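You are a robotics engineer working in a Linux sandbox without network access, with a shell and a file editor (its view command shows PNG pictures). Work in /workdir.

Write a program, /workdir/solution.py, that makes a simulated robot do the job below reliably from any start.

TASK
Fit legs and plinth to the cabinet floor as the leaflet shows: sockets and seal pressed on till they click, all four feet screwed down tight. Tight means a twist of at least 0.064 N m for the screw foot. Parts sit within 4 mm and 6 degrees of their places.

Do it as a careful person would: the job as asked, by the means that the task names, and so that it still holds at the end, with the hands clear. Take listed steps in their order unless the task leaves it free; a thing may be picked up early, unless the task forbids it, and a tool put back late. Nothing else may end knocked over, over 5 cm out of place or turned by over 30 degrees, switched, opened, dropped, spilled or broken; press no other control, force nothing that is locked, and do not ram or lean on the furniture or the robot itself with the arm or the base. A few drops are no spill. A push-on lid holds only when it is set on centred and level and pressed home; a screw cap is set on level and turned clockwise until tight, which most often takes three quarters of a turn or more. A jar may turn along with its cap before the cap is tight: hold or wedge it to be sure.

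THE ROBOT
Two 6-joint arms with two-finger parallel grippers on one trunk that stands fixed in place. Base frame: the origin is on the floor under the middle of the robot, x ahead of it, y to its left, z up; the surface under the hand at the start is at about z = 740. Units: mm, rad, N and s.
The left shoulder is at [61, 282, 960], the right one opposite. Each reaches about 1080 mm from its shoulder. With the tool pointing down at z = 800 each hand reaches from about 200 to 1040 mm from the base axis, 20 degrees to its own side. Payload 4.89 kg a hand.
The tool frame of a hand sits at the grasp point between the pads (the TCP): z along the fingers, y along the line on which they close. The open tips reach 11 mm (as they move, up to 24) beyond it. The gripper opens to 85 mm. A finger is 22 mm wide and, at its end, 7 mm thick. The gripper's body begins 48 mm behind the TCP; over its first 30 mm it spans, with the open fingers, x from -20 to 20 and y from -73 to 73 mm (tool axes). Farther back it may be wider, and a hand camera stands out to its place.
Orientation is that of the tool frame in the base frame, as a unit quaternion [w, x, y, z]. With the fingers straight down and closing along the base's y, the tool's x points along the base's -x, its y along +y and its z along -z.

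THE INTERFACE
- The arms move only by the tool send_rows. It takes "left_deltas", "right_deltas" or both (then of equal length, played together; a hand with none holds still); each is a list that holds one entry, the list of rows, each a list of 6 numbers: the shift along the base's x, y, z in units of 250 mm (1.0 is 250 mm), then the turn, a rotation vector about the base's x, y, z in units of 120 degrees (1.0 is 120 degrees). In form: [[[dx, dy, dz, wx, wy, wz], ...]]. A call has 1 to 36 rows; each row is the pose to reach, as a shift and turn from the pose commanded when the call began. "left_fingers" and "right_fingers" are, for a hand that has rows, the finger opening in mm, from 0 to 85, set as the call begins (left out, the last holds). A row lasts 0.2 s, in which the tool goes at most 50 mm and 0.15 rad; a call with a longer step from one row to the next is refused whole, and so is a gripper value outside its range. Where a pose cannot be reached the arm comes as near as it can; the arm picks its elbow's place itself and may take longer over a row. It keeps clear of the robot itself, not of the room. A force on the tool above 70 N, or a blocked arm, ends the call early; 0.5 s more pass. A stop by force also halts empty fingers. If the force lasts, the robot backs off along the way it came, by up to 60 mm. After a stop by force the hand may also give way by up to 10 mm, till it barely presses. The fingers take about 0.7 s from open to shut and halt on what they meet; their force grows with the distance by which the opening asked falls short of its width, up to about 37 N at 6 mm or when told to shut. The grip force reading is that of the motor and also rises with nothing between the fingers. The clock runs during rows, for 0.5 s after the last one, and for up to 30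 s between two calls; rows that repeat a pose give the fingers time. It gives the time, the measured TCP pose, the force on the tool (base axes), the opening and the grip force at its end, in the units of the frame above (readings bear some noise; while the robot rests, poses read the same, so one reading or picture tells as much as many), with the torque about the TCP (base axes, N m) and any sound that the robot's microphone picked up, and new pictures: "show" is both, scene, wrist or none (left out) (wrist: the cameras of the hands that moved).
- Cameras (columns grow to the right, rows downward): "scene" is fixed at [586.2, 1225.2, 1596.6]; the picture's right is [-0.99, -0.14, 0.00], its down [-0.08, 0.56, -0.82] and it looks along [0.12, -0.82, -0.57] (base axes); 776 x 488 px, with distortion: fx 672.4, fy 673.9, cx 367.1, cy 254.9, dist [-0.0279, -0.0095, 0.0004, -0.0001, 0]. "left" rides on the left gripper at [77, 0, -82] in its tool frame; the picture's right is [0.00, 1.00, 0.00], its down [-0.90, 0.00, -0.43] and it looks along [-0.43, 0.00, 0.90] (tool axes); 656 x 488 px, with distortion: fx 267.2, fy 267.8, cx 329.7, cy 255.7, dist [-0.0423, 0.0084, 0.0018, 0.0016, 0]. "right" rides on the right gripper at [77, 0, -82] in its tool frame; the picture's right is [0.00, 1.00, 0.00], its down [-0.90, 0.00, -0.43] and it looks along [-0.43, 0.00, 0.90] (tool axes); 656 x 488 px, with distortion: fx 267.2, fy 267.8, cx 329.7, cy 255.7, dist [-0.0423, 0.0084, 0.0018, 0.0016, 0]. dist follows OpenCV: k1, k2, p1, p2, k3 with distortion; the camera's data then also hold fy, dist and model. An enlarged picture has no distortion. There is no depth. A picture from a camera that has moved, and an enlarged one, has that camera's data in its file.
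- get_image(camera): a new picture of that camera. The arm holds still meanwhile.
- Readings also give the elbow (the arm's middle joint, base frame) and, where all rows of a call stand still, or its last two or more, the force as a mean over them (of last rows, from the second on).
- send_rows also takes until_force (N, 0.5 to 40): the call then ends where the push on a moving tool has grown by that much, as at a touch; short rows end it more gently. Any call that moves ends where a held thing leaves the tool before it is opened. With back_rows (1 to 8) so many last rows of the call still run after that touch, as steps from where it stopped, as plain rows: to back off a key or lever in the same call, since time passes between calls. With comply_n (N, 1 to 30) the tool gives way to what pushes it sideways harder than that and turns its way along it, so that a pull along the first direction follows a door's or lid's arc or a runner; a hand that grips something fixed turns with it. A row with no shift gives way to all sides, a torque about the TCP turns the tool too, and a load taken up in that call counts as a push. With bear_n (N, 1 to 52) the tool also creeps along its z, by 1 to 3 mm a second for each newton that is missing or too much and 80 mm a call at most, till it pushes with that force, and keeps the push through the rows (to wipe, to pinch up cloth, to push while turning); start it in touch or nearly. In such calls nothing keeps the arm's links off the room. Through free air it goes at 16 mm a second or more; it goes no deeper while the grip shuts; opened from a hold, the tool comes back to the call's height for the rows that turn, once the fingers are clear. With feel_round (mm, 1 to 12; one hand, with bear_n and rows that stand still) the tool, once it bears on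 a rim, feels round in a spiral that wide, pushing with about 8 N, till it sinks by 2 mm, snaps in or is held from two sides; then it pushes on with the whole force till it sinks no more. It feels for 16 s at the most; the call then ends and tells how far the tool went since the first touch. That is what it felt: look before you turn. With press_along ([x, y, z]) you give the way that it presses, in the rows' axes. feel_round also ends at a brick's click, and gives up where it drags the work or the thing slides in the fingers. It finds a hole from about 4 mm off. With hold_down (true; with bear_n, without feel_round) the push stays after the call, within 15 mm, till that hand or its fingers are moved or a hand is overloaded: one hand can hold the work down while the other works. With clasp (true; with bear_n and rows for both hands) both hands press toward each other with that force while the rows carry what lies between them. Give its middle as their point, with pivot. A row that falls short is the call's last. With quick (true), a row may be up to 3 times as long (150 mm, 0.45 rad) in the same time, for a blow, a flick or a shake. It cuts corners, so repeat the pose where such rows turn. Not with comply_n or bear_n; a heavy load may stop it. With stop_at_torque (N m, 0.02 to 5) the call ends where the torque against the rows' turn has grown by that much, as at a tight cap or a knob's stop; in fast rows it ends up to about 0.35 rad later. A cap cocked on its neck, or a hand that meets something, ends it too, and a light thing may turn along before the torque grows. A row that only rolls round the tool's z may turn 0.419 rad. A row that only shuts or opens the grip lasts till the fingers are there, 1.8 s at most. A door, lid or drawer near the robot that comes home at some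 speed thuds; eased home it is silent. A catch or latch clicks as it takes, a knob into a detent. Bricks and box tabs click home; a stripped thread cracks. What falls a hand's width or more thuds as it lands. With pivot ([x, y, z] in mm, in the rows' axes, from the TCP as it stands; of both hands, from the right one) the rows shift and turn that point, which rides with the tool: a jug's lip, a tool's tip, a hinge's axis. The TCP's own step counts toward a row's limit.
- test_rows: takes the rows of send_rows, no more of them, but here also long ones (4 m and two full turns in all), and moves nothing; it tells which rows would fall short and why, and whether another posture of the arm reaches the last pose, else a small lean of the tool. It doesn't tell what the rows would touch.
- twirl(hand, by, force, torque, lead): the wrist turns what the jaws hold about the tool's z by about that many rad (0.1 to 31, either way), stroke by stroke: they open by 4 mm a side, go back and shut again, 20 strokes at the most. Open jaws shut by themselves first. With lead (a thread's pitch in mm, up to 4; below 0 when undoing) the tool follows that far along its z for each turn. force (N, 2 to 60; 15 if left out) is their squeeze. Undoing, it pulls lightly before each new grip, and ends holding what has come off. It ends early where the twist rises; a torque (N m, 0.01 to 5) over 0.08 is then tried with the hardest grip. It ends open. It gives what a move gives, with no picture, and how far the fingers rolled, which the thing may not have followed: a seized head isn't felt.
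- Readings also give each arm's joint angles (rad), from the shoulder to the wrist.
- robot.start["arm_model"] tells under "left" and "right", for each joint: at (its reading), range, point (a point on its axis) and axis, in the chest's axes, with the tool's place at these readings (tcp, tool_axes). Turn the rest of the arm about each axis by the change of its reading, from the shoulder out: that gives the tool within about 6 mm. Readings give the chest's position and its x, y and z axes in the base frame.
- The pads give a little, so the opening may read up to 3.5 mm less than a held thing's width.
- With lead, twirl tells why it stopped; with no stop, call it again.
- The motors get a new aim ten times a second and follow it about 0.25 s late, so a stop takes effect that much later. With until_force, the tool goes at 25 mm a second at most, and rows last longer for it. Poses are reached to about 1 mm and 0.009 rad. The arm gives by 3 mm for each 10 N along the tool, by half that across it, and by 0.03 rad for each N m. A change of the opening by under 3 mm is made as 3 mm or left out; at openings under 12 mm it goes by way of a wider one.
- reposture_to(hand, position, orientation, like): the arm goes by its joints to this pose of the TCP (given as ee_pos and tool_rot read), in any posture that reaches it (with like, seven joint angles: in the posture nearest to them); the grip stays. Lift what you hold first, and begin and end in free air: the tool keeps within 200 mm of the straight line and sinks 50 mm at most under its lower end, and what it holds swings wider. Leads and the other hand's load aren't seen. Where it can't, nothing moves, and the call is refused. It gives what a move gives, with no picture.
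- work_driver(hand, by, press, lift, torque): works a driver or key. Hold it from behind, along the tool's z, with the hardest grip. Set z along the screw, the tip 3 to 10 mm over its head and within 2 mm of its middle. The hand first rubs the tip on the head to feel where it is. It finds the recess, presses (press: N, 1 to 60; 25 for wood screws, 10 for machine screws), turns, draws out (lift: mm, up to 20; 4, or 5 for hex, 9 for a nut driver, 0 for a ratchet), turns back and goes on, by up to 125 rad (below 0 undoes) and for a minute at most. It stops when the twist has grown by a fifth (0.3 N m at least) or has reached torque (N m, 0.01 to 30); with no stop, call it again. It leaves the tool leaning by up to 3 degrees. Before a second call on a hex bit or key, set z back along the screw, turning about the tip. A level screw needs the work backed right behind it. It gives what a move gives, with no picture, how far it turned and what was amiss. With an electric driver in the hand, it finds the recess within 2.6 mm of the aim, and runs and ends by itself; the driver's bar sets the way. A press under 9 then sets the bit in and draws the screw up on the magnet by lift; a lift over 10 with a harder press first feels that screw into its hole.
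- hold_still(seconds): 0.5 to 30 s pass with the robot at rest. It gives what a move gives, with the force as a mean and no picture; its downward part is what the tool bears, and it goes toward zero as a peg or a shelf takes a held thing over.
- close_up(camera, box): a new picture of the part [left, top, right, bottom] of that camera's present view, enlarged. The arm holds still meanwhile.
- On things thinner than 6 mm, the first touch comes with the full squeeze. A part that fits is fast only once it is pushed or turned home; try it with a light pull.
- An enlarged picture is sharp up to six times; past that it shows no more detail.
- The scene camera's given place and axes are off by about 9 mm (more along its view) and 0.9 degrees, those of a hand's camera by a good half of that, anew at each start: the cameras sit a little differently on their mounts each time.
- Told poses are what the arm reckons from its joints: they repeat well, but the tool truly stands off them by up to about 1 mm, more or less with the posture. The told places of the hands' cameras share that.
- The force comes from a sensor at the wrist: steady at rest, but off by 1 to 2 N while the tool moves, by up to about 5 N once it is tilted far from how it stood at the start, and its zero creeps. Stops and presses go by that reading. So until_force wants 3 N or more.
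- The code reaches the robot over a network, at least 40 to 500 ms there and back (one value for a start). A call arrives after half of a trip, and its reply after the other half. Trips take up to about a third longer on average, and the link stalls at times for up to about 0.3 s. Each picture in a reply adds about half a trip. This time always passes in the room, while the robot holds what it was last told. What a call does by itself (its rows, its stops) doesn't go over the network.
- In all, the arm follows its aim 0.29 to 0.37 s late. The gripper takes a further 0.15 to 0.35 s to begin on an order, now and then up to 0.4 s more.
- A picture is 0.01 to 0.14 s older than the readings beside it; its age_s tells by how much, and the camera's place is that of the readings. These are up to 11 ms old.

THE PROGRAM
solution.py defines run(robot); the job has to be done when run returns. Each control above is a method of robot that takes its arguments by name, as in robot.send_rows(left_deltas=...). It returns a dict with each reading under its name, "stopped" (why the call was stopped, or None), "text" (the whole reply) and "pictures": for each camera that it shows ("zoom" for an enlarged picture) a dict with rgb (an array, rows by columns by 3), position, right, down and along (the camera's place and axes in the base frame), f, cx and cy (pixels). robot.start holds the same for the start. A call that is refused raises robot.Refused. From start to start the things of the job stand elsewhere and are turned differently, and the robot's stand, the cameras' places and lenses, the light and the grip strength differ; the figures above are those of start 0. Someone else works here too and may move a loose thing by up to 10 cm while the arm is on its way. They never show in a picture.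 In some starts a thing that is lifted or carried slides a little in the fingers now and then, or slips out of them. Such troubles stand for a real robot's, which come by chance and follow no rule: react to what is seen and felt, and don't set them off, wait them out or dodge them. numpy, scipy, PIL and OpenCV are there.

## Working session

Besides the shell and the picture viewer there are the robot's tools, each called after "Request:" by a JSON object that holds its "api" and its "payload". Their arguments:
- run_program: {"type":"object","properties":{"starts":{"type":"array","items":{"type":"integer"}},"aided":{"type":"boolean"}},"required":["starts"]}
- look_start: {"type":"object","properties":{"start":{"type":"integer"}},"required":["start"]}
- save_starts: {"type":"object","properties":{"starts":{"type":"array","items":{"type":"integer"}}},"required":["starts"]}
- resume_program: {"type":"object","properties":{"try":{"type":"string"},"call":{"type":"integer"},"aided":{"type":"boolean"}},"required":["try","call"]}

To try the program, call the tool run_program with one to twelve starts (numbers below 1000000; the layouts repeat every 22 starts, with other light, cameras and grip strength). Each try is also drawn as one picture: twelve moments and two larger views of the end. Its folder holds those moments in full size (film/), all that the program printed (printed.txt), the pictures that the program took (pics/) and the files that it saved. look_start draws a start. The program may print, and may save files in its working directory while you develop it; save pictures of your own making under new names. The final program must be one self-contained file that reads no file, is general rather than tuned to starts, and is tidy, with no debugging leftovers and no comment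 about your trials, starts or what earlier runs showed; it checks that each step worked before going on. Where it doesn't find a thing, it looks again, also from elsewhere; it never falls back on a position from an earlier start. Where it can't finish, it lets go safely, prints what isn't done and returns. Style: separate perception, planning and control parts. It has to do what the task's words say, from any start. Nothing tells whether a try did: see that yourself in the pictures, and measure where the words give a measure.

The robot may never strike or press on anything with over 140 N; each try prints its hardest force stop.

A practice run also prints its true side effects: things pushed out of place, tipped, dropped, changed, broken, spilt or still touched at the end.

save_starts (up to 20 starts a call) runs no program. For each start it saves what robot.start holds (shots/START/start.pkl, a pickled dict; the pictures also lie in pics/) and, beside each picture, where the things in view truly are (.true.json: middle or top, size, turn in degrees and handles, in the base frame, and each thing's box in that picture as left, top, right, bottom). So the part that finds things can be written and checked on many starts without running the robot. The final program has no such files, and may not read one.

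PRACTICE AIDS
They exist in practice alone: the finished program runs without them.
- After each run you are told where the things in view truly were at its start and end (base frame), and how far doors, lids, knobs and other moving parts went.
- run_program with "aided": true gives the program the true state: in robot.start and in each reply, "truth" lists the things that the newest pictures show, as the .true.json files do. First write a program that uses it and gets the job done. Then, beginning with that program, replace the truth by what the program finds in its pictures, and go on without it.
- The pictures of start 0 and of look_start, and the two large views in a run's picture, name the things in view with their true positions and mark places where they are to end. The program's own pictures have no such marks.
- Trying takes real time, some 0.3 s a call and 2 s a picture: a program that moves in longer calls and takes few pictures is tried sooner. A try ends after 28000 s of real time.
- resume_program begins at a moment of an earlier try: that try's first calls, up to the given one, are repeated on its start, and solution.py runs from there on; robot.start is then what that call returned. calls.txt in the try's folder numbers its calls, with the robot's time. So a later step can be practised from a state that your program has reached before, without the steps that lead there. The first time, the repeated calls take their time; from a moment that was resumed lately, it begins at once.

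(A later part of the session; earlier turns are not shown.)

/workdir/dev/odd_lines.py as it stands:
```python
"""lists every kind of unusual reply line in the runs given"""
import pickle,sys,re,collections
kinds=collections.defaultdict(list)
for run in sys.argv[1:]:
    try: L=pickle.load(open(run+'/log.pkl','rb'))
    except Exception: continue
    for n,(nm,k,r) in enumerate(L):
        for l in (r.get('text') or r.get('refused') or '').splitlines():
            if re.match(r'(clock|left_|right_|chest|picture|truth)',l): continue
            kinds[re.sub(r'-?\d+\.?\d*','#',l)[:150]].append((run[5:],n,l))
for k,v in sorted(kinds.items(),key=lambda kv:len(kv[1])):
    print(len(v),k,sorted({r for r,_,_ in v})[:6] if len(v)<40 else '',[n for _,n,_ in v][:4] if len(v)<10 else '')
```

Request:
{"api": "run_program", "payload": {"starts": [73,74,75,76,77,78,79,80,81,82,83,84], "aided": true}}

```text
start 73: the program ran to its end; ended at 2100 s after 768 calls; force stops 0; side effects: none; picture: runs/020_start73/film.png
truly, at the start (base frame, mm): leg tube middle [791.0, 404.0, 802.0], turned 3.0 degrees; leg tube middle [839.0, 581.0, 756.0], turned -8.0 degrees; leg tube middle [731.0, 417.0, 802.0], turned -22.0 degrees; leg tube middle [1029.0, 437.0, 756.0], turned 89.0 degrees; plinth clip middle [806.0, 294.0, 764.0], turned -28.0 degrees; plinth clip middle [975.0, -138.0, 759.0], turned 180.0 degrees; plinth board middle [795.0, -334.0, 813.0], turned 180.0 degrees; leg socket middle [670.0, 470.0, 774.0], turned -90.0 degrees; screw foot middle [690.0, -138.0, 769.0], turned -90.0 degrees; leg socket middle [648.0, 287.0, 772.0], turned 164.0 degrees; screw foot middle [658.0, -226.0, 769.0], turned -91.0 degrees; leg socket middle [743.0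, 509.0, 772.0], turned -154.0 degrees; screw foot middle [843.0, -137.0, 769.0], turned 140.0 degrees; leg socket middle [920.0, 311.0, 772.0], turned 102.0 degrees; screw foot middle [785.0, -224.0, 769.0], turned -90.0 degrees; plinth seal middle [795.0, -285.0, 766.0], turned 0.0 degrees
truly, at the end (base frame, mm): leg tube middle [839.0, -31.0, 828.0], turned 0.0 degrees; leg tube middle [709.0, -30.0, 828.0], turned -92.0 degrees; leg tube middle [840.0, 169.0, 828.0], turned -2.0 degrees; leg tube middle [710.0, 170.0, 828.0], turned -2.0 degrees; plinth clip middle [853.0, -31.0, 812.0], turned -88.0 degrees; plinth clip middle [854.0, 169.0, 812.0], turned -91.0 degrees; plinth board middle [893.0, 70.0, 827.0], turned -90.0 degrees; leg socket middle [840.0, 169.0, 780.0], turned -90.0 degrees; screw foot middle [710.0, 170.0, 873.0], turned -51.0 degrees; leg socket middle [839.0, -31.0, 780.0], turned 90.0 degrees; screw foot middle [840.0, 169.0, 873.0], turned -62.0 degrees; leg socket middle [709.0, -30.0, 780.0], turned 90.0 degrees; screw foot middle [839.0, -31.0, 873.0], turned 140.0 degrees; leg socket middle [710.0, 170.0, 780.0], turned 90.0 degrees; screw foot middle [709.0, -30.0, 873.0], turned -122.0 degrees; plinth seal middle [906.0, 70.0, 881.0], turned 90.0 degrees
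Mishap: the leg socket is not where it was thought to be.
[dev] dropped screw foot
Mishap: the right hand has lost what it held.
[dev] dropped plinth seal
Mishap: the left hand has lost what it held.
All parts are fitted.
[dev] real 4165 s (robot 3889, cpu 103), sim 2100 s, calls 768, pictures 195

start 74: the program ran to its end; ended at 2696 s after 867 calls; force stops 0; side effects: none; picture: runs/020_start74/film.png
truly, at the start (base frame, mm): leg tube middle [929.0, 334.0, 802.0], turned 75.0 degrees; leg tube middle [1014.0, 411.0, 756.0], turned -87.0 degrees; leg tube middle [1017.0, 221.0, 756.0], turned 90.0 degrees; leg tube middle [846.0, 575.0, 756.0], turned -177.0 degrees; plinth clip middle [836.0, 303.0, 764.0], turned 135.0 degrees; plinth clip middle [977.0, -129.0, 758.0], turned -179.0 degrees; plinth board middle [825.0, -374.0, 809.0], turned -15.0 degrees; leg socket middle [670.0, 470.0, 774.0], turned -90.0 degrees; screw foot middle [690.0, -138.0, 769.0], turned -90.0 degrees; leg socket middle [674.0, 311.0, 772.0], turned -163.0 degrees; screw foot middle [690.0, -224.0, 769.0], turned -90.0 degrees; leg socket middle [752.0, 521.0, 766.0], turned -102.0 degrees; screw foot middle [879.0, -220.0, 769.0], turned -24.0 degrees; leg socket middle [755.0, 370.0, 774.0], turned -90.0 degrees; screw foot middle [785.0, -224.0, 769.0], turned -90.0 degrees; plinth seal middle [795.0, -285.0, 766.0], turned 0.0 degrees
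truly, at the end (base frame, mm): leg tube middle [839.0, -31.0, 828.0], turned 88.0 degrees; leg tube middle [709.0, -30.0, 828.0], turned -2.0 degrees; leg tube middle [710.0, 170.0, 828.0], turned 89.0 degrees; leg tube middle [840.0, 170.0, 828.0], turned 88.0 degrees; plinth clip middle [852.0, -32.0, 812.0], turned -94.0 degrees; plinth clip middle [853.0, 169.0, 812.0], turned -92.0 degrees; plinth board middle [892.0, 69.0, 827.0], turned -90.0 degrees; leg socket middle [839.0, -31.0, 780.0], turned -90.0 degrees; screw foot middle [839.0, -31.0, 873.0], turned -92.0 degrees; leg socket middle [709.0, -30.0, 780.0], turned -90.0 degrees; screw foot middle [840.0, 170.0, 873.0], turned -62.0 degrees; leg socket middle [840.0, 170.0, 780.0], turned -90.0 degrees; screw foot middle [709.0, -30.0, 873.0], turned -25.0 degrees; leg socket middle [710.0, 170.0, 780.0], turned 90.0 degrees; screw foot middle [710.0, 170.0, 873.0], turned -91.0 degrees; plinth seal middle [906.0, 69.0, 881.0], turned -90.0 degrees
[dev] dropped leg socket
Mishap: the left hand has lost what it held.
Mishap: a plinth clip has moved.
[dev] dropped plinth seal
Mishap: the left hand has lost what it held.
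All parts are fitted.
[dev] real 4776 s (robot 4433, cpu 163), sim 2696 s, calls 867, pictures 228

start 75: the program ran to its end; ended at 2168 s after 808 calls; force stops 0; side effects: none; picture: runs/020_start75/film.png
truly, at the start (base frame, mm): leg tube middle [828.0, 481.0, 756.0], turned -179.0 degrees; leg tube middle [987.0, 226.0, 802.0], turned -57.0 degrees; leg tube middle [998.0, 485.0, 756.0], turned -3.0 degrees; leg tube middle [939.0, 157.0, 802.0], turned 41.0 degrees; plinth clip middle [750.0, 172.0, 764.0], turned 122.0 degrees; plinth clip middle [985.0, -321.0, 764.0], turned 171.0 degrees; plinth board middle [845.0, -434.0, 813.0], turned 180.0 degrees; leg socket middle [664.0, 407.0, 760.0], turned 65.0 degrees; screw foot middle [740.0, -238.0, 769.0], turned -90.0 degrees; leg socket middle [720.0, 270.0, 774.0], turned -90.0 degrees; screw foot middle [740.0, -324.0, 769.0], turned -90.0 degrees; leg socket middle [764.0, 372.0, 772.0], turned 90.0 degrees; screw foot middle [836.0, -253.0, 769.0], turned 99.0 degrees; leg socket middle [815.0, 261.0, 774.0], turned -31.0 degrees; screw foot middle [835.0, -324.0, 769.0], turned -90.0 degrees; plinth seal middle [845.0, -385.0, 766.0], turned 0.0 degrees
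truly, at the end (base frame, mm): leg tube middle [759.0, -130.0, 828.0], turned 88.0 degrees; leg tube middle [891.0, 69.0, 828.0], turned -90.0 degrees; leg tube middle [761.0, 70.0, 828.0], turned -2.0 degrees; leg tube middle [890.0, -131.0, 828.0], turned 0.0 degrees; plinth clip middle [905.0, 69.0, 812.0], turned -90.0 degrees; plinth clip middle [903.0, -130.0, 812.0], turned -89.0 degrees; plinth board middle [943.0, -31.0, 827.0], turned -90.0 degrees; leg socket middle [761.0, 70.0, 780.0], turned 90.0 degrees; screw foot middle [890.0, -131.0, 873.0], turned -91.0 degrees; leg socket middle [889.0, -130.0, 780.0], turned -90.0 degrees; screw foot middle [759.0, -130.0, 873.0], turned -31.0 degrees; leg socket middle [891.0, 69.0, 780.0], turned 90.0 degrees; screw foot middle [891.0, 69.0, 873.0], turned 131.0 degrees; leg socket middle [759.0, -130.0, 780.0], turned -90.0 degrees; screw foot middle [761.0, 70.0, 873.0], turned 1.0 degrees; plinth seal middle [956.0, -31.0, 881.0], turned 90.0 degrees
Mishap: the left hand has lost what it held.
[dev] dropped plinth clip
Mishap: the left hand has lost what it held.
[dev] dropped screw foot
Mishap: the right hand has lost what it held.
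All parts are fitted.
[dev] real 4238 s (robot 4030, cpu 89), sim 2168 s, calls 808, pictures 206

start 76: the program ran to its end; ended at 2255 s after 872 calls; force stops 0; side effects: none; picture: runs/020_start76/film.png
truly, at the start (base frame, mm): leg tube middle [805.0, 455.0, 802.0], turned 118.0 degrees; leg tube middle [1008.0, 537.0, 802.0], turned -76.0 degrees; leg tube middle [908.0, 390.0, 802.0], turned -165.0 degrees; leg tube middle [978.0, 309.0, 802.0], turned -130.0 degrees; plinth clip middle [994.0, 373.0, 764.0], turned 90.0 degrees; plinth clip middle [943.0, -175.0, 764.0], turned -176.0 degrees; plinth board middle [845.0, -284.0, 813.0], turned 180.0 degrees; leg socket middle [720.0, 520.0, 774.0], turned -90.0 degrees; screw foot middle [740.0, -88.0, 769.0], turned -90.0 degrees; leg socket middle [726.0, 394.0, 774.0], turned 119.0 degrees; screw foot middle [690.0, -162.0, 769.0], turned 11.0 degrees; leg socket middle [805.0, 520.0, 774.0], turned -90.0 degrees; screw foot middle [835.0, -88.0, 769.0], turned -90.0 degrees; leg socket middle [837.0, 311.0, 772.0], turned 6.0 degrees; screw foot middle [835.0, -174.0, 769.0], turned -90.0 degrees; plinth seal middle [845.0, -235.0, 766.0], turned 0.0 degrees
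truly, at the end (base frame, mm): leg tube middle [889.0, 21.0, 828.0], turned 89.0 degrees; leg tube middle [759.0, 221.0, 828.0], turned -92.0 degrees; leg tube middle [889.0, 220.0, 828.0], turned 179.0 degrees; leg tube middle [759.0, 21.0, 828.0], turned 178.0 degrees; plinth clip middle [902.0, 221.0, 812.0], turned -87.0 degrees; plinth clip middle [902.0, 21.0, 812.0], turned -91.0 degrees; plinth board middle [940.0, 120.0, 827.0], turned -90.0 degrees; leg socket middle [889.0, 220.0, 780.0], turned -90.0 degrees; screw foot middle [889.0, 220.0, 873.0], turned -61.0 degrees; leg socket middle [889.0, 21.0, 780.0], turned 90.0 degrees; screw foot middle [759.0, 21.0, 873.0], turned 10.0 degrees; leg socket middle [759.0, 221.0, 780.0], turned -90.0 degrees; screw foot middle [889.0, 22.0, 873.0], turned -98.0 degrees; leg socket middle [759.0, 21.0, 780.0], turned -90.0 degrees; screw foot middle [759.0, 221.0, 873.0], turned -61.0 degrees; plinth seal middle [839.0, -269.0, 773.0], turned -4.0 degrees
[dev] dropped screw foot
Mishap: the left hand has lost what it held.
[dev] dropped plinth seal
Mishap: the left hand has lost what it held.
Mishap: no plinth seal is to be found.
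Mishap: no plinth seal is to be found.
Mishap: no plinth seal is to be found.
Mishap: no plinth seal is to be found.
Mishap: no plinth seal is to be found.
Mishap: no plinth seal is to be found.
Mishap: no plinth seal is to be found.
Stopped: the same step has failed again and again.
Not done: plinth seal 1 is not fitted.
[dev] real 4250 s (robot 4000, cpu 97), sim 2255 s, calls 872, pictures 264

start 77: the program ran to its end; ended at 1950 s after 679 calls; force stops 0; side effects: none; picture: runs/020_start77/film.png
truly, at the start (base frame, mm): leg tube middle [866.0, 483.0, 756.0], turned -17.0 degrees; leg tube middle [916.0, 471.0, 756.0], turned -2.0 degrees; leg tube middle [880.0, 204.0, 802.0], turned -23.0 degrees; leg tube middle [948.0, 210.0, 802.0], turned 34.0 degrees; plinth clip middle [685.0, 173.0, 764.0], turned -148.0 degrees; plinth clip middle [866.0, -230.0, 764.0], turned 73.0 degrees; plinth board middle [795.0, -434.0, 813.0], turned 180.0 degrees; leg socket middle [670.0, 370.0, 774.0], turned -90.0 degrees; screw foot middle [657.0, -231.0, 769.0], turned -9.0 degrees; leg socket middle [670.0, 270.0, 774.0], turned -90.0 degrees; screw foot middle [690.0, -324.0, 769.0], turned -90.0 degrees; leg socket middle [755.0, 370.0, 774.0], turned -90.0 degrees; screw foot middle [742.0, -248.0, 769.0], turned -16.0 degrees; leg socket middle [811.0, 198.0, 772.0], turned -108.0 degrees; screw foot middle [769.0, -325.0, 769.0], turned -6.0 degrees; plinth seal middle [795.0, -385.0, 766.0], turned 0.0 degrees
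truly, at the end (base frame, mm): leg tube middle [710.0, 70.0, 828.0], turned -2.0 degrees; leg tube middle [708.0, -130.0, 828.0], turned -2.0 degrees; leg tube middle [840.0, 70.0, 828.0], turned -2.0 degrees; leg tube middle [838.0, -130.0, 828.0], turned -2.0 degrees; plinth clip middle [851.0, -130.0, 812.0], turned -90.0 degrees; plinth clip middle [852.0, 69.0, 812.0], turned -90.0 degrees; plinth board middle [861.0, -234.0, 772.0], turned -171.0 degrees; leg socket middle [840.0, 70.0, 780.0], turned -90.0 degrees; screw foot middle [840.0, 70.0, 873.0], turned 18.0 degrees; leg socket middle [838.0, -130.0, 780.0], turned -90.0 degrees; screw foot middle [708.0, -130.0, 873.0], turned -32.0 degrees; leg socket middle [710.0, 70.0, 780.0], turned -90.0 degrees; screw foot middle [838.0, -130.0, 873.0], turned 12.0 degrees; leg socket middle [708.0, -130.0, 780.0], turned -90.0 degrees; screw foot middle [710.0, 70.0, 873.0], turned 52.0 degrees; plinth seal middle [794.0, -385.0, 766.0], turned 0.0 degrees
[dev] dropped screw foot
Mishap: the right hand has lost what it held.
[dev] dropped plinth board
Mishap: the right hand has lost what it held.
Mishap: no way is found to bring a plinth board to its place.
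Mishap: no way is found to bring a plinth board to its place.
Mishap: no way is found to bring a plinth board to its place.
Mishap: no way is found to bring a plinth board to its place.
Mishap: no way is found to bring a plinth board to its place.
Mishap: no way is found to bring a plinth board to its place.
Mishap: no way is found to bring a plinth board to its place.
Stopped: the same step has failed again and again.
Not done: plinth board 1 is not fitted, plinth seal 1 is not fitted.
[dev] real 3872 s (robot 3549, cpu 136), sim 1950 s, calls 679, pictures 179

start 78: the program ran to its end; ended at 2306 s after 924 calls; force stops 0; side effects: none; picture: runs/020_start78/film.png
truly, at the start (base frame, mm): leg tube middle [849.0, 465.0, 805.0], turned -90.0 degrees; leg tube middle [1020.0, 504.0, 756.0], turned 81.0 degrees; leg tube middle [943.0, 300.0, 802.0], turned 133.0 degrees; leg tube middle [766.0, 263.0, 802.0], turned 123.0 degrees; plinth clip middle [623.0, 260.0, 762.0], turned 90.0 degrees; plinth clip middle [934.0, -186.0, 764.0], turned 54.0 degrees; plinth board middle [795.0, -334.0, 813.0], turned 180.0 degrees; leg socket middle [659.0, 488.0, 774.0], turned -40.0 degrees; screw foot middle [690.0, -138.0, 769.0], turned -90.0 degrees; leg socket middle [630.0, 332.0, 766.0], turned -23.0 degrees; screw foot middle [638.0, -220.0, 769.0], turned -23.0 degrees; leg socket middle [755.0, 470.0, 774.0], turned -90.0 degrees; screw foot middle [785.0, -138.0, 769.0], turned -90.0 degrees; leg socket middle [755.0, 370.0, 774.0], turned -90.0 degrees; screw foot middle [785.0, -224.0, 769.0], turned -90.0 degrees; plinth seal middle [795.0, -285.0, 766.0], turned 0.0 degrees
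truly, at the end (base frame, mm): leg tube middle [840.0, 170.0, 828.0], turned -90.0 degrees; leg tube middle [710.0, 170.0, 828.0], turned -2.0 degrees; leg tube middle [708.0, -29.0, 828.0], turned 88.0 degrees; leg tube middle [838.0, -30.0, 828.0], turned 88.0 degrees; plinth clip middle [854.0, 170.0, 812.0], turned -89.0 degrees; plinth clip middle [851.0, -30.0, 812.0], turned -89.0 degrees; plinth board middle [891.0, 69.0, 827.0], turned -91.0 degrees; leg socket middle [838.0, -30.0, 780.0], turned -90.0 degrees; screw foot middle [838.0, -30.0, 873.0], turned -91.0 degrees; leg socket middle [708.0, -29.0, 780.0], turned -90.0 degrees; screw foot middle [840.0, 170.0, 873.0], turned 8.0 degrees; leg socket middle [710.0, 170.0, 780.0], turned -90.0 degrees; screw foot middle [708.0, -29.0, 873.0], turned -90.0 degrees; leg socket middle [840.0, 170.0, 780.0], turned -90.0 degrees; screw foot middle [710.0, 170.0, 873.0], turned -97.0 degrees; plinth seal middle [832.0, -179.0, 759.0], turned -22.0 degrees
[dev] dropped leg tube
Mishap: the left hand has lost what it held.
Mishap: the left hand has lost what it held.
Mishap: the right hand has lost what it held.
[dev] dropped plinth seal
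Mishap: the left hand has lost what it held.
Mishap: no plinth seal is to be found.
Mishap: no plinth seal is to be found.
Mishap: no plinth seal is to be found.
Mishap: no plinth seal is to be found.
Mishap: no plinth seal is to be found.
Mishap: no plinth seal is to be found.
Mishap: no plinth seal is to be found.
Stopped: the same step has failed again and again.
Not done: plinth seal 1 is not fitted.
[dev] real 4238 s (robot 4015, cpu 123), sim 2306 s, calls 924, pictures 280

start 79: the program ran to its end; ended at 2236 s after 853 calls; force stops 0; side effects: none; picture: runs/020_start79/film.png
truly, at the start (base frame, mm): leg tube middle [774.0, 474.0, 756.0], turned -2.0 degrees; leg tube middle [703.0, 301.0, 802.0], turned 134.0 degrees; leg tube middle [638.0, 238.0, 802.0], turned -65.0 degrees; leg tube middle [660.0, 171.0, 802.0], turned 43.0 degrees; plinth clip middle [619.0, -84.0, 759.0], turned 160.0 degrees; plinth clip middle [942.0, -250.0, 764.0], turned -136.0 degrees; plinth board middle [795.0, -434.0, 813.0], turned 180.0 degrees; leg socket middle [677.0, 416.0, 767.0], turned -97.0 degrees; screw foot middle [690.0, -238.0, 769.0], turned -90.0 degrees; leg socket middle [751.0, 172.0, 772.0], turned 92.0 degrees; screw foot middle [690.0, -324.0, 769.0], turned -90.0 degrees; leg socket middle [778.0, 256.0, 774.0], turned -23.0 degrees; screw foot middle [843.0, -235.0, 769.0], turned 72.0 degrees; leg socket middle [936.0, 173.0, 772.0], turned -160.0 degrees; screw foot middle [785.0, -324.0, 769.0], turned -90.0 degrees; plinth seal middle [795.0, -385.0, 766.0], turned 0.0 degrees
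truly, at the end (base frame, mm): leg tube middle [710.0, 71.0, 828.0], turned -180.0 degrees; leg tube middle [709.0, -130.0, 828.0], turned 88.0 degrees; leg tube middle [840.0, 69.0, 828.0], turned -92.0 degrees; leg tube middle [839.0, -130.0, 828.0], turned -2.0 degrees; plinth clip middle [853.0, 69.0, 812.0], turned -91.0 degrees; plinth clip middle [852.0, -131.0, 812.0], turned -91.0 degrees; plinth board middle [892.0, -30.0, 827.0], turned -90.0 degrees; leg socket middle [708.0, -130.0, 780.0], turned -90.0 degrees; screw foot middle [839.0, -130.0, 873.0], turned -84.0 degrees; leg socket middle [838.0, -130.0, 780.0], turned 90.0 degrees; screw foot middle [709.0, -130.0, 873.0], turned -33.0 degrees; leg socket middle [840.0, 69.0, 780.0], turned -90.0 degrees; screw foot middle [840.0, 69.0, 873.0], turned 70.0 degrees; leg socket middle [710.0, 70.0, 780.0], turned -90.0 degrees; screw foot middle [710.0, 71.0, 873.0], turned -30.0 degrees; plinth seal middle [799.0, -386.0, 766.0], turned 0.0 degrees
[dev] dropped screw foot
Mishap: the right hand has lost what it held.
[dev] dropped plinth seal
Mishap: the right hand has lost what it held.
Mishap: no plinth seal is to be found.
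Mishap: no plinth seal is to be found.
Mishap: no plinth seal is to be found.
Mishap: no plinth seal is to be found.
Mishap: no plinth seal is to be found.
Mishap: no plinth seal is to be found.
Mishap: no plinth seal is to be found.
Stopped: the same step has failed again and again.
Not done: plinth seal 1 is not fitted.
[dev] real 4135 s (robot 3871, cpu 99), sim 2236 s, calls 853, pictures 256

start 80: the program ran to its end; ended at 877 s after 391 calls; force stops 0; side effects: wl socket0 on the floor; picture: runs/020_start80/film.png
truly, at the start (base frame, mm): leg tube middle [940.0, 288.0, 802.0], turned -38.0 degrees; leg tube middle [876.0, 587.0, 756.0], turned 2.0 degrees; leg tube middle [667.0, 408.0, 802.0], turned 108.0 degrees; leg tube middle [873.0, 322.0, 802.0], turned 21.0 degrees; plinth clip middle [778.0, 278.0, 764.0], turned -90.0 degrees; plinth clip middle [865.0, -225.0, 764.0], turned 79.0 degrees; plinth board middle [795.0, -334.0, 813.0], turned 180.0 degrees; leg socket middle [693.0, 550.0, 764.0], turned -6.0 degrees; screw foot middle [690.0, -138.0, 769.0], turned -90.0 degrees; leg socket middle [656.0, 326.0, 772.0], turned 12.0 degrees; screw foot middle [674.0, -216.0, 769.0], turned -112.0 degrees; leg socket middle [768.0, 497.0, 774.0], turned 68.0 degrees; screw foot middle [785.0, -138.0, 769.0], turned -90.0 degrees; leg socket middle [755.0, 370.0, 774.0], turned -90.0 degrees; screw foot middle [980.0, -208.0, 764.0], turned 1.0 degrees; plinth seal middle [795.0, -285.0, 766.0], turned 0.0 degrees
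truly, at the end (base frame, mm): leg tube middle [940.0, 288.0, 802.0], turned -38.0 degrees; leg tube middle [876.0, 587.0, 756.0], turned 2.0 degrees; leg tube middle [667.0, 408.0, 802.0], turned 108.0 degrees; leg tube middle [873.0, 322.0, 802.0], turned 21.0 degrees; plinth clip middle [778.0, 278.0, 764.0], turned -90.0 degrees; plinth clip middle [865.0, -225.0, 764.0], turned 79.0 degrees; plinth board middle [795.0, -334.0, 813.0], turned 180.0 degrees; leg socket middle [406.0, 2081.0, 20.0], turned -43.0 degrees; screw foot middle [690.0, -138.0, 769.0], turned -90.0 degrees; leg socket middle [839.0, -30.0, 780.0], turned -90.0 degrees; screw foot middle [674.0, -216.0, 769.0], turned -112.0 degrees; leg socket middle [709.0, -30.0, 780.0], turned 90.0 degrees; screw foot middle [785.0, -138.0, 769.0], turned -90.0 degrees; leg socket middle [840.0, 169.0, 780.0], turned -90.0 degrees; screw foot middle [980.0, -208.0, 764.0], turned 1.0 degrees; plinth seal middle [795.0, -285.0, 766.0], turned 0.0 degrees
[dev] dropped leg socket
Mishap: the left hand has lost what it held.
Mishap: no leg socket is to be found.
Mishap: no leg socket is to be found.
Mishap: no leg socket is to be found.
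Mishap: no leg socket is to be found.
Mishap: no leg socket is to be found.
Mishap: no leg socket is to be found.
Mishap: no leg socket is to be found.
Stopped: the same step has failed again and again.
Not done: leg socket 4 is not fitted, leg tube 1 is not fitted, leg tube 2 is not fitted, leg tube 3 is not fitted, leg tube 4 is not fitted, plinth clip 1 is not fitted, plinth clip 2 is not fitted, screw foot 1 is not fitted, screw foot 2 is not fitted, screw foot 3 is not fitted, screw foot 4 is not fitted, plinth board 1 is not fitted, plinth seal 1 is not fitted.
[dev] real 1944 s (robot 1529, cpu 233), sim 876 s, calls 391, pictures 148

start 81: the program ran to its end; ended at 1994 s after 716 calls; force stops 0; side effects: none; picture: runs/020_start81/film.png
truly, at the start (base frame, mm): leg tube middle [849.0, 365.0, 805.0], turned -90.0 degrees; leg tube middle [874.0, 468.0, 756.0], turned 180.0 degrees; leg tube middle [941.0, 175.0, 802.0], turned 130.0 degrees; leg tube middle [973.0, 484.0, 756.0], turned -17.0 degrees; plinth clip middle [819.0, 200.0, 764.0], turned -5.0 degrees; plinth clip middle [910.0, -288.0, 764.0], turned 1.0 degrees; plinth board middle [795.0, -434.0, 813.0], turned -180.0 degrees; leg socket middle [712.0, 414.0, 767.0], turned 66.0 degrees; screw foot middle [690.0, -238.0, 769.0], turned -90.0 degrees; leg socket middle [670.0, 270.0, 774.0], turned -90.0 degrees; screw foot middle [677.0, -322.0, 769.0], turned -166.0 degrees; leg socket middle [777.0, 290.0, 774.0], turned 24.0 degrees; screw foot middle [785.0, -238.0, 769.0], turned -90.0 degrees; leg socket middle [653.0, 190.0, 772.0], turned 167.0 degrees; screw foot middle [775.0, -328.0, 769.0], turned -166.0 degrees; plinth seal middle [795.0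, -385.0, 766.0], turned 0.0 degrees
truly, at the end (base frame, mm): leg tube middle [840.0, 70.0, 828.0], turned 178.0 degrees; leg tube middle [709.0, -129.0, 828.0], turned -180.0 degrees; leg tube middle [839.0, -130.0, 828.0], turned 88.0 degrees; leg tube middle [710.0, 71.0, 828.0], turned -92.0 degrees; plinth clip middle [853.0, 70.0, 812.0], turned -90.0 degrees; plinth clip middle [852.0, -129.0, 812.0], turned -88.0 degrees; plinth board middle [892.0, -31.0, 827.0], turned -90.0 degrees; leg socket middle [710.0, 71.0, 780.0], turned 90.0 degrees; screw foot middle [839.0, -130.0, 873.0], turned -91.0 degrees; leg socket middle [840.0, 70.0, 780.0], turned -90.0 degrees; screw foot middle [709.0, -129.0, 873.0], turned -112.0 degrees; leg socket middle [709.0, -129.0, 780.0], turned -90.0 degrees; screw foot middle [840.0, 70.0, 873.0], turned -64.0 degrees; leg socket middle [839.0, -130.0, 780.0], turned 90.0 degrees; screw foot middle [710.0, 71.0, 873.0], turned -77.0 degrees; plinth seal middle [906.0, -31.0, 881.0], turned 90.0 degrees
Mishap: there is no free way for the left arm.
[dev] dropped plinth clip
Mishap: the left hand has lost what it held.
Mishap: the screw foot is not where it was thought to be.
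[dev] dropped screw foot
Mishap: the right hand has lost what it held.
All parts are fitted.
[dev] real 4006 s (robot 3727, cpu 104), sim 1994 s, calls 716, pictures 184

start 82: the program ran to its end; ended at 2132 s after 758 calls; force stops 0; side effects: none; picture: runs/020_start82/film.png
truly, at the start (base frame, mm): leg tube middle [702.0, 266.0, 802.0], turned -81.0 degrees; leg tube middle [864.0, 338.0, 802.0], turned 24.0 degrees; leg tube middle [926.0, 307.0, 802.0], turned -130.0 degrees; leg tube middle [921.0, 385.0, 805.0], turned -90.0 degrees; plinth clip middle [778.0, 278.0, 764.0], turned -90.0 degrees; plinth clip middle [902.0, -233.0, 764.0], turned 97.0 degrees; plinth board middle [795.0, -334.0, 813.0], turned 180.0 degrees; leg socket middle [670.0, 470.0, 774.0], turned -90.0 degrees; screw foot middle [646.0, -122.0, 769.0], turned -88.0 degrees; leg socket middle [670.0, 370.0, 774.0], turned -90.0 degrees; screw foot middle [690.0, -224.0, 769.0], turned -90.0 degrees; leg socket middle [761.0, 515.0, 767.0], turned 57.0 degrees; screw foot middle [824.0, -130.0, 769.0], turned 179.0 degrees; leg socket middle [755.0, 370.0, 774.0], turned -90.0 degrees; screw foot middle [816.0, -226.0, 769.0], turned -103.0 degrees; plinth seal middle [795.0, -285.0, 766.0], turned 0.0 degrees
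truly, at the end (base frame, mm): leg tube middle [839.0, 170.0, 828.0], turned -92.0 degrees; leg tube middle [839.0, -30.0, 828.0], turned 0.0 degrees; leg tube middle [709.0, 171.0, 828.0], turned 178.0 degrees; leg tube middle [708.0, -29.0, 828.0], turned 179.0 degrees; plinth clip middle [852.0, 170.0, 812.0], turned -93.0 degrees; plinth clip middle [852.0, -31.0, 812.0], turned -92.0 degrees; plinth board middle [891.0, 70.0, 827.0], turned -90.0 degrees; leg socket middle [839.0, 170.0, 780.0], turned -90.0 degrees; screw foot middle [839.0, -30.0, 873.0], turned -89.0 degrees; leg socket middle [838.0, -30.0, 780.0], turned -90.0 degrees; screw foot middle [839.0, 170.0, 873.0], turned -61.0 degrees; leg socket middle [709.0, 171.0, 780.0], turned 90.0 degrees; screw foot middle [708.0, -29.0, 873.0], turned 178.0 degrees; leg socket middle [708.0, -30.0, 780.0], turned -90.0 degrees; screw foot middle [709.0, 171.0, 873.0], turned -135.0 degrees; plinth seal middle [905.0, 70.0, 881.0], turned -90.0 degrees
[dev] dropped leg tube
Mishap: the leg tube did not come up with the hand.
[dev] dropped plinth clip
Mishap: the left hand has lost what it held.
All parts are fitted.
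[dev] real 4215 s (robot 3947, cpu 102), sim 2132 s, calls 758, pictures 198

start 83: the program ran to its end; ended at 2134 s after 733 calls; force stops 0; side effects: none; picture: runs/020_start83/film.png
truly, at the start (base frame, mm): leg tube middle [1016.0, 429.0, 756.0], turned 82.0 degrees; leg tube middle [880.0, 586.0, 756.0], turned -2.0 degrees; leg tube middle [849.0, 385.0, 805.0], turned -90.0 degrees; leg tube middle [792.0, 267.0, 802.0], turned 115.0 degrees; plinth clip middle [902.0, 298.0, 764.0], turned 63.0 degrees; plinth clip middle [944.0, -141.0, 764.0], turned -40.0 degrees; plinth board middle [795.0, -334.0, 813.0], turned 180.0 degrees; leg socket middle [646.0, 517.0, 766.0], turned 64.0 degrees; screw foot middle [635.0, -144.0, 769.0], turned 169.0 degrees; leg socket middle [671.0, 317.0, 773.0], turned 97.0 degrees; screw foot middle [690.0, -224.0, 769.0], turned -90.0 degrees; leg socket middle [773.0, 489.0, 774.0], turned -177.0 degrees; screw foot middle [771.0, -127.0, 769.0], turned 100.0 degrees; leg socket middle [755.0, 370.0, 774.0], turned -90.0 degrees; screw foot middle [828.0, -208.0, 769.0], turned -79.0 degrees; plinth seal middle [795.0, -285.0, 766.0], turned 0.0 degrees
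truly, at the end (base frame, mm): leg tube middle [709.0, 171.0, 828.0], turned -180.0 degrees; leg tube middle [708.0, -30.0, 828.0], turned -91.0 degrees; leg tube middle [839.0, 170.0, 828.0], turned -91.0 degrees; leg tube middle [839.0, -30.0, 828.0], turned 90.0 degrees; plinth clip middle [853.0, 171.0, 812.0], turned -88.0 degrees; plinth clip middle [852.0, -31.0, 812.0], turned -92.0 degrees; plinth board middle [892.0, 69.0, 827.0], turned -90.0 degrees; leg socket middle [708.0, -30.0, 780.0], turned 90.0 degrees; screw foot middle [839.0, -30.0, 873.0], turned 166.0 degrees; leg socket middle [838.0, -30.0, 780.0], turned 90.0 degrees; screw foot middle [839.0, 170.0, 873.0], turned -61.0 degrees; leg socket middle [709.0, 171.0, 780.0], turned -90.0 degrees; screw foot middle [709.0, 171.0, 873.0], turned 140.0 degrees; leg socket middle [839.0, 170.0, 780.0], turned -90.0 degrees; screw foot middle [708.0, -30.0, 873.0], turned -50.0 degrees; plinth seal middle [904.0, 69.0, 881.0], turned -90.0 degrees
[dev] dropped leg socket
Mishap: the left hand has lost what it held.
[dev] dropped screw foot
Mishap: the left hand has lost what it held.
All parts are fitted.
[dev] real 4257 s (robot 4042, cpu 93), sim 2133 s, calls 733, pictures 181

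start 84: the program ran to its end; ended at 3024 s after 934 calls; force stops 0; side effects: none; picture: runs/020_start84/film.png
truly, at the start (base frame, mm): leg tube middle [796.0, 390.0, 802.0], turned -105.0 degrees; leg tube middle [903.0, 565.0, 756.0], turned 166.0 degrees; leg tube middle [1025.0, 460.0, 756.0], turned 95.0 degrees; leg tube middle [802.0, 309.0, 802.0], turned -54.0 degrees; plinth clip middle [684.0, 279.0, 764.0], turned -23.0 degrees; plinth clip middle [901.0, -179.0, 764.0], turned 103.0 degrees; plinth board middle [795.0, -334.0, 813.0], turned 180.0 degrees; leg socket middle [656.0, 496.0, 774.0], turned -129.0 degrees; screw foot middle [690.0, -138.0, 769.0], turned -90.0 degrees; leg socket middle [670.0, 370.0, 774.0], turned -90.0 degrees; screw foot middle [690.0, -224.0, 769.0], turned -90.0 degrees; leg socket middle [774.0, 475.0, 774.0], turned -2.0 degrees; screw foot middle [785.0, -138.0, 769.0], turned -90.0 degrees; leg socket middle [882.0, 314.0, 772.0], turned 77.0 degrees; screw foot middle [785.0, -224.0, 769.0], turned -90.0 degrees; plinth seal middle [795.0, -285.0, 766.0], turned 0.0 degrees
truly, at the end (base frame, mm): leg tube middle [709.0, -29.0, 828.0], turned -92.0 degrees; leg tube middle [841.0, 170.0, 828.0], turned 90.0 degrees; leg tube middle [710.0, 171.0, 828.0], turned -2.0 degrees; leg tube middle [839.0, -30.0, 828.0], turned -90.0 degrees; plinth clip middle [853.0, -30.0, 812.0], turned -89.0 degrees; plinth clip middle [854.0, 170.0, 812.0], turned -90.0 degrees; plinth board middle [892.0, 71.0, 827.0], turned -90.0 degrees; leg socket middle [710.0, 171.0, 780.0], turned 90.0 degrees; screw foot middle [841.0, -30.0, 873.0], turned -90.0 degrees; leg socket middle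 [708.0, -29.0, 780.0], turned -90.0 degrees; screw foot middle [843.0, 170.0, 873.0], turned -60.0 degrees; leg socket middle [840.0, 170.0, 780.0], turned -90.0 degrees; screw foot middle [709.0, -29.0, 873.0], turned -91.0 degrees; leg socket middle [839.0, -30.0, 780.0], turned 90.0 degrees; screw foot middle [710.0, 171.0, 873.0], turned -91.0 degrees; plinth seal middle [903.0, 70.0, 881.0], turned -90.0 degrees
[dev] dropped leg socket
Mishap: the left hand has lost what it held.
Mishap: the leg socket is not where it was thought to be.
[dev] dropped plinth clip
Mishap: the right hand has lost what it held.
Mishap: the right hand has lost what it held.
Mishap: the right hand has lost what it held.
Mishap: the right hand has lost what it held.
Mishap: the left hand has lost what it held.
Mishap: the plinth seal is not where it was thought to be.
All parts are fitted.
[dev] real 5004 s (robot 4646, cpu 210), sim 3024 s, calls 934, pictures 252
```

```bash
cd /workdir; for s in 76 78 79; do echo "=== $s"; awk '/^DROP plinth seal/{f=1} f' runs/020_start$s/dev.txt | head -14 | cut -c1-170; done; echo === 77;  awk '/^DROP plinth board/{f=1} f' runs/020_start77/dev.txt | head -14 | cut -c1-170; echo === 80; grep -B12 -A6 "^DROP leg" runs/020_start80/dev.txt | cut -c1-170; python3 dev/odd_lines.py runs/020_start* | cut -c1-250 | head -14
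```

```text
=== 76
DROP plinth seal [829.9, -229.7, 1072.7] 1867.5
    ! []
TROUBLE the left hand has lost what it held 1871.3
  search [ 840. -231. 1055.] ['plinth seal']
  seated? plinth seal q 0.45/226 d[ 2.   0.2 13.1] r[-1.1  2.2 -0.6]
  survey ['plinth seal']
  floor q 0.67/322 d[-0.   0.5  0. ] r[-0.   0.  -0.2]
  seated? plinth seal q 0.37/1881 d[-4.1  0.9 -1.7] r[ 0.  -0.9 -0.1]
TROUBLE no plinth seal is to be found 1944.8
  survey ['plinth seal']
  floor q 0.69/341 d[0.  0.5 0. ] r[-0.   0.  -0.3]
  seated? plinth seal q 0.39/1339 d[ 2.7  0.2 -3.7] r[-0.   7.  -0.2]
TROUBLE no plinth seal is to be found 1995.2
  survey ['plinth seal']
=== 78
DROP plinth seal [788.7, -176.4, 989.2] 1938.0
    ! []
TROUBLE the left hand has lost what it held 1941.8
  search [ 828. -189.  963.] ['plinth seal']
  seated? plinth seal q 0.44/631 d[ 3.3 -0.9 -1.1] r[0.2 0.2 0. ]
  survey ['plinth seal']
  floor q 0.69/374 d[0.3 0.1 0. ] r[-0.  0. -0.]
  seated? plinth seal q 0.43/1883 d[ 3.7 -0.4 -1.9] r[-0.1 -0.2 -0.2]
TROUBLE no plinth seal is to be found 2012.3
  survey ['plinth seal']
  floor q 0.70/350 d[ 0.  -0.1  0. ] r[-0.   0.  -0.2]
  seated? plinth seal q 0.43/1326 d[ 2.8 -0.4 -3.8] r[-0.2  7.8 -0.2]
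TROUBLE no plinth seal is to be found 2060.2
  survey ['plinth seal']
=== 79
DROP plinth seal [793.7, -384.9, 948.1] 1840.5
    ! []
TROUBLE the right hand has lost what it held 1844.7
  search [ 798. -384.  929.] ['plinth seal']
  seated? plinth seal q 0.36/291 d[ 2.2 -0.9 -0.8] r[0.5 0.9 0.4]
  survey ['plinth seal']
  floor q 0.72/378 d[-0.6  0.4 -0. ] r[ 0.  -0.  -0.1]
  seated? plinth seal q 0.43/1857 d[ 3.1  0.4 -3.2] r[ 0.  -0.2 -0.1]
TROUBLE no plinth seal is to be found 1912.9
  survey ['plinth seal']
  floor q 0.75/349 d[-0.6  0.1 -0. ] r[-0.  -0.  -0.1]
  seated? plinth seal q 0.34/1317 d[ 3.2 -0.3 -4. ] r[-0.2  1.  -0.1]
TROUBLE no plinth seal is to be found 1965.5
  survey ['plinth seal']
=== 77
DROP plinth board [867.5, -354.1, 955.6] 1792.5
    ! []
TROUBLE the right hand has lost what it held 1796.3
  search [ 877. -331.  911.] ['plinth board']
  found plinth board [ 859.7 -233.2  770.5] lean 82 q 0.77
TROUBLE no way is found to bring a plinth board to its place 1817.0
  search [ 860. -233.  771.] ['plinth board']
  found plinth board [ 860.5 -233.   770.6] lean 82 q 0.80
TROUBLE no way is found to bring a plinth board to its place 1837.5
  search [ 860. -233.  771.] ['plinth board']
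  found plinth board [ 860.4 -233.   770.6] lean 82 q 0.79
TROUBLE no way is found to bring a plinth board to its place 1858.5
  search [ 860. -233.  771.] ['plinth board']
  found plinth board [ 860.4 -233.   770.5] lean 82 q 0.80
=== 80
    16 N h 5.7 [-3.2  2.6 12.2]
    24 N h 4.3 [-5.6  4.  22.5]
    ! ['heard: snap']
    33 N h 0.2 [-7.   4.4 29. ]
  press h 0.2 [ 0.1 -0.4] [-7.   4.4 29. ]
  unloaded h -0.0 [-0.1 -0.2] [0.1 0.3 0.2]
  off seat d[0.1 0.4 0. ] r[ 0.   0.  -0.1]
leg socket 3 [326 s]: left from [694. 549. 763.] tilt 30 cost 4.4 
  inspect q 0.84/212 d[-0.5 -0.5 -0.9] r[-1.4  0.2 -0.3]
  at grasp [ 0.4  0.1 -0.4]
  lifted 44.0 [-3.   0.6  3.8]
  in hand q 0.84/192 d[-0.1 -1.4  0.4] r[-0.   0.1 -0.1]
DROP leg socket [705.7, 501.2, 963.7] 365.2
    ! ['heard: thud']
TROUBLE the left hand has lost what it held 369.4
  search [698. 478. 958.] ['leg socket']
  seated? leg socket q 0.03/887 d[ 1.1  1.8 -0.3] r[-0.4 -0.1  0. ]
  survey ['leg socket']
  floor q 0.66/745 d[-0.5  0.6  0. ] r[-0.  -0.   0.1]
1 heard: thud, thud, thud ['020_start80'] [165]
1 the right tool went since the first touch: [#, #, #] ['020_start81'] [295]
1 right hand out of reach, approached as far as the arm can: row # (row #: joint # at its end (# is at the shoulder); short by # mm and # rad) ['020_start84'] [490]
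3 stopped in row # (left hand): the held thing left the tool; the commanded pose is now the measured one ['020_start75', '020_start78', '020_start84'] [130, 298, 811]
4 stopped in row # (right hand): the held thing left the tool; the commanded pose is now the measured one ['020_start78', '020_start84'] [371, 415, 462, 488]
15 stopped in row # (left hand): it sank and bears again, or is held from two sides; the commanded pose is now the measured one ['020_start73', '020_start75', '020_start76', '020_start77', '020_start78', '020_start79'] 
15 heard: thud ['020_start73', '020_start74', '020_start75', '020_start76', '020_start77', '020_start78'] 
21 the left tool went since the first touch: [#, #, #] ['020_start73', '020_start74', '020_start75', '020_start76', '020_start77', '020_start78'] 
48 stopped: the twist at the wrist rose to the torque asked for  
54 heard: snap  
55 stopped in row # (right hand): the force on the tool changed by as much as was asked; the commanded pose now lies on the row's line, as far along as t  
110 stopped in row # (left hand): the force on the tool changed by as much as was asked; the commanded pose now lies on the row's line, as far along as th  
176 fingers rolled: #  
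176 strokes: #  
```

```bash
cd /workdir && echo === 84; grep -n -E "DROP|TROUBLE|^[a-z]" runs/020_start84/dev.txt | cut -c1-150; echo === 78;  grep -n -E "DROP|TROUBLE|^[a-z]" runs/020_start78/dev.txt | cut -c1-150; echo === 75; grep -B8 -A4 "TROUBLE" runs/020_start75/dev.txt | head -16 | cut -c1-170
```

```text
=== 84
1:DROPS {'leg socket': 1, 'plinth clip': 0}
2:floor ['104:0.88/-0', ' 73:0.61/-180', ' 20:0.44/180', ' 26:0.50/1', '  7:0.29/179', ' 15:0.33/-1', '  3:0.26/-180', ' 23:0.38/0', '  5:0.28/-180', 
3:calibrated right 5 [2.91 6.56 6.82] [794.68  71.08 770.28]
4:calibrated left 5 [0.5  1.92 0.57] [795.21  71.45 770.03]
22:leg socket 0 [94 s]: left from [882. 316. 772.] tilt 0 cost 0.3 
37:leg socket 1 [206 s]: left from [656. 497. 773.] tilt 0 cost 0.2 
42:DROP leg socket [776.9, 388.8, 958.1] 247.7
44:TROUBLE the left hand has lost what it held 252.6
50:leg socket 1 [277 s]: left from [774. 477. 773.] tilt 0 cost 0.2 
65:leg socket 2 [393 s]: left from [670. 371. 773.] tilt 0 cost 0.3 
81:leg socket 3 [472 s]: left from [712. 453. 771.] tilt 135 cost 12.3 rest
92:leg socket 3 [534 s]: left from [743. 573. 767.] tilt 20 cost 3.2 
95:TROUBLE the leg socket is not where it was thought to be 572.0
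98:leg socket 3 [602 s]: left from [744. 577. 764.] tilt 20 cost 3.5 
114:leg tube 0 [703 s]: left from [802. 311. 802.] tilt 10 cost 0.1 
128:leg tube 1 [787 s]: left from [903. 567. 756.] tilt 60 cost 6.2 
138:leg tube 2 [867 s]: left from [831. 383. 790.] tilt 75 cost 7.8 
148:leg tube 3 [961 s]: left from [1024.  463.  756.] tilt 105 cost 12.0 rest
156:leg tube 3 [1034 s]: left from [774. 292. 768.] tilt 40 cost 4.5 
167:plinth clip 0 [1113 s]: right from [684. 280. 765.] tilt 10 cost 3.5 
172:DROP plinth clip [800.8, 107.5, 940.4] 1166.6
174:TROUBLE the right hand has lost what it held 1171.2
177:plinth clip 0 [1204 s]: right from [779.  97. 781.] tilt 0 cost 3.6 
183:TROUBLE the right hand has lost what it held 1241.7
186:plinth clip 0 [1273 s]: right from [778. 101. 781.] tilt 0 cost 3.5 
196:plinth clip 1 [1345 s]: right from [ 902. -178.  764.] tilt 0 cost 9.8 rest
200:TROUBLE the right hand has lost what it held 1391.7
203:plinth clip 1 [1420 s]: right from [ 903. -177.  764.] tilt 0 cost 9.8 rest
209:TROUBLE the right hand has lost what it held 1477.0
213:plinth clip 1 [1500 s]: right from [ 904. -163.  764.] tilt 20 cost 5.3 
223:screw foot 0 [1571 s]: right from [ 690. -137.  769.] tilt 0 cost 0.0 
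242:screw foot 1 [1772 s]: left from [ 690. -223.  769.] tilt 0 cost 0.0 
260:screw foot 2 [1988 s]: right from [ 785. -137.  769.] tilt 0 cost 0.0 
279:screw foot 3 [2191 s]: right from [ 785. -223.  769.] tilt 10 cost 0.3 
298:plinth board 0 [2409 s]: right from [ 795. -333.  814.] tilt 20 cost 7.9 
319:plinth seal 0 [2605 s]: left from [ 795. -284.  766.] tilt 30 cost 5.0 
330:TROUBLE the left hand has lost what it held 2681.5
333:plinth seal 0 [2715 s]: right from [ 784. -329.  765.] tilt 90 cost 64.3 rest
341:plinth seal 0 [2789 s]: right from [ 748. -186.  768.] tilt 10 cost 17.5 rest
343:TROUBLE the plinth seal is not where it was thought to be 2815.4
346:plinth seal 0 [2836 s]: left from [ 748. -185.  759.] tilt 10 cost 2.6 
=== 78
1:DROPS {'plinth seal': 0, 'leg tube': 2}
2:floor ['130:0.93/0', ' 63:0.55/-179', ' 31:0.38/1', ' 15:0.31/-180', ' 18:0.33/1', '  3:0.26/180', ' 55:0.52/0', ' 18:0.33/-179', ' 50:0.51/0', ' 13
3:calibrated right 5 [ 3.85 -7.99 -1.46] [794.57  69.48 770.33]
4:calibrated left 5 [-0.42  2.04 -0.97] [794.59  70.28 769.63]
22:leg socket 0 [73 s]: left from [658. 489. 773.] tilt 0 cost 0.1 
37:leg socket 1 [179 s]: left from [755. 370. 773.] tilt 0 cost 0.1 
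53:leg socket 2 [247 s]: right from [630. 332. 765.] tilt 0 cost 0.2 
68:leg socket 3 [328 s]: left from [755. 470. 773.] tilt 0 cost 0.2 
84:leg tube 0 [409 s]: left from [766. 263. 802.] tilt 10 cost 0.1 
95:leg tube 1 [469 s]: left from [849. 466. 804.] tilt 0 cost 0.0 
106:leg tube 2 [517 s]: left from [943. 300. 802.] tilt 0 cost 0.0 
113:DROP leg tube [942.1, 299.6, 904.0] 540.5
115:TROUBLE the left hand has lost what it held 544.3
118:leg tube 2 [564 s]: left from [943. 300. 802.] tilt 0 cost 0.0 
132:leg tube 3 [624 s]: left from [1019.  505.  755.] tilt 105 cost 13.6 rest
136:TROUBLE the left hand has lost what it held 655.0
139:leg tube 3 [677 s]: left from [1027.  511.  755.] tilt 120 cost 12.8 rest
147:leg tube 3 [738 s]: left from [741. 297. 768.] tilt 50 cost 5.7 
158:plinth clip 0 [810 s]: right from [623. 260. 762.] tilt 0 cost 3.8 
164:TROUBLE the right hand has lost what it held 846.9
167:plinth clip 0 [876 s]: right from [ 934. -186.  763.] tilt 0 cost 5.2 
178:plinth clip 1 [939 s]: left from [625. 233. 768.] tilt 50 cost 7.6 
189:screw foot 0 [1004 s]: right from [ 689. -138.  769.] tilt 0 cost 0.0 
208:screw foot 1 [1194 s]: left from [ 637. -220.  769.] tilt 0 cost 0.0 
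227:screw foot 2 [1393 s]: right from [ 785. -138.  768.] tilt 0 cost 0.0 
246:screw foot 3 [1573 s]: right from [ 785. -224.  768.] tilt 10 cost 0.3 
264:plinth board 0 [1769 s]: right from [ 794. -335.  814.] tilt 20 cost 7.7 
279:plinth seal 0 [1866 s]: left from [ 794. -286.  766.] tilt 30 cost 5.0 
289:DROP plinth seal [788.7, -176.4, 989.2] 1938.0
291:TROUBLE the left hand has lost what it held 1941.8
297:TROUBLE no plinth seal is to be found 2012.3
301:TROUBLE no plinth seal is to be found 2060.2
305:TROUBLE no plinth seal is to be found 2108.2
309:TROUBLE no plinth seal is to be found 2156.4
313:TROUBLE no plinth seal is to be found 2204.5
317:TROUBLE no plinth seal is to be found 2252.1
321:TROUBLE no plinth seal is to be found 2300.4
=== 75
  unloaded h -0.5 [ 0.1 -0.4] [ 0.5 -2.3  2.9]
  off seat d[-0.6  0.6  0. ] r[0. 0. 0.]
leg socket 2 [256 s]: left from [816. 260. 772.] tilt 0 cost 0.2 
  inspect q 0.71/224 d[0.  0.5 0.3] r[ 0.7  0.6 -0.1]
  at grasp [0.2 0.1 0. ]
  lifted 43.9 [-0.4 -0.7 -0.6]
  in hand q 0.73/184 d[-0.3 -0.8 -0.1] r[-0.2 -0.3  0.4]
    ! ['heard: thud', 'stopped in row 5 (left hand): the held thing left the tool; the commanded pose is now the measured one']
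TROUBLE the left hand has lost what it held 281.6
  search [821. 244. 877.] ['leg socket']
  found leg socket [818.3 253.7 772.5] lean 0 q 0.67
leg socket 2 [301 s]: left from [818. 254. 773.] tilt 0 cost 0.1 
  inspect q 0.76/231 d[-0.1  0.6  0.6] r[0.7 0.4 0.2]
--
  off seat d[-0.2  0.6  1. ] r[ 0.1 -0.1 -1. ]
plinth clip 1 [791 s]: left from [751. 172. 763.] tilt 10 cost 4.1 
```

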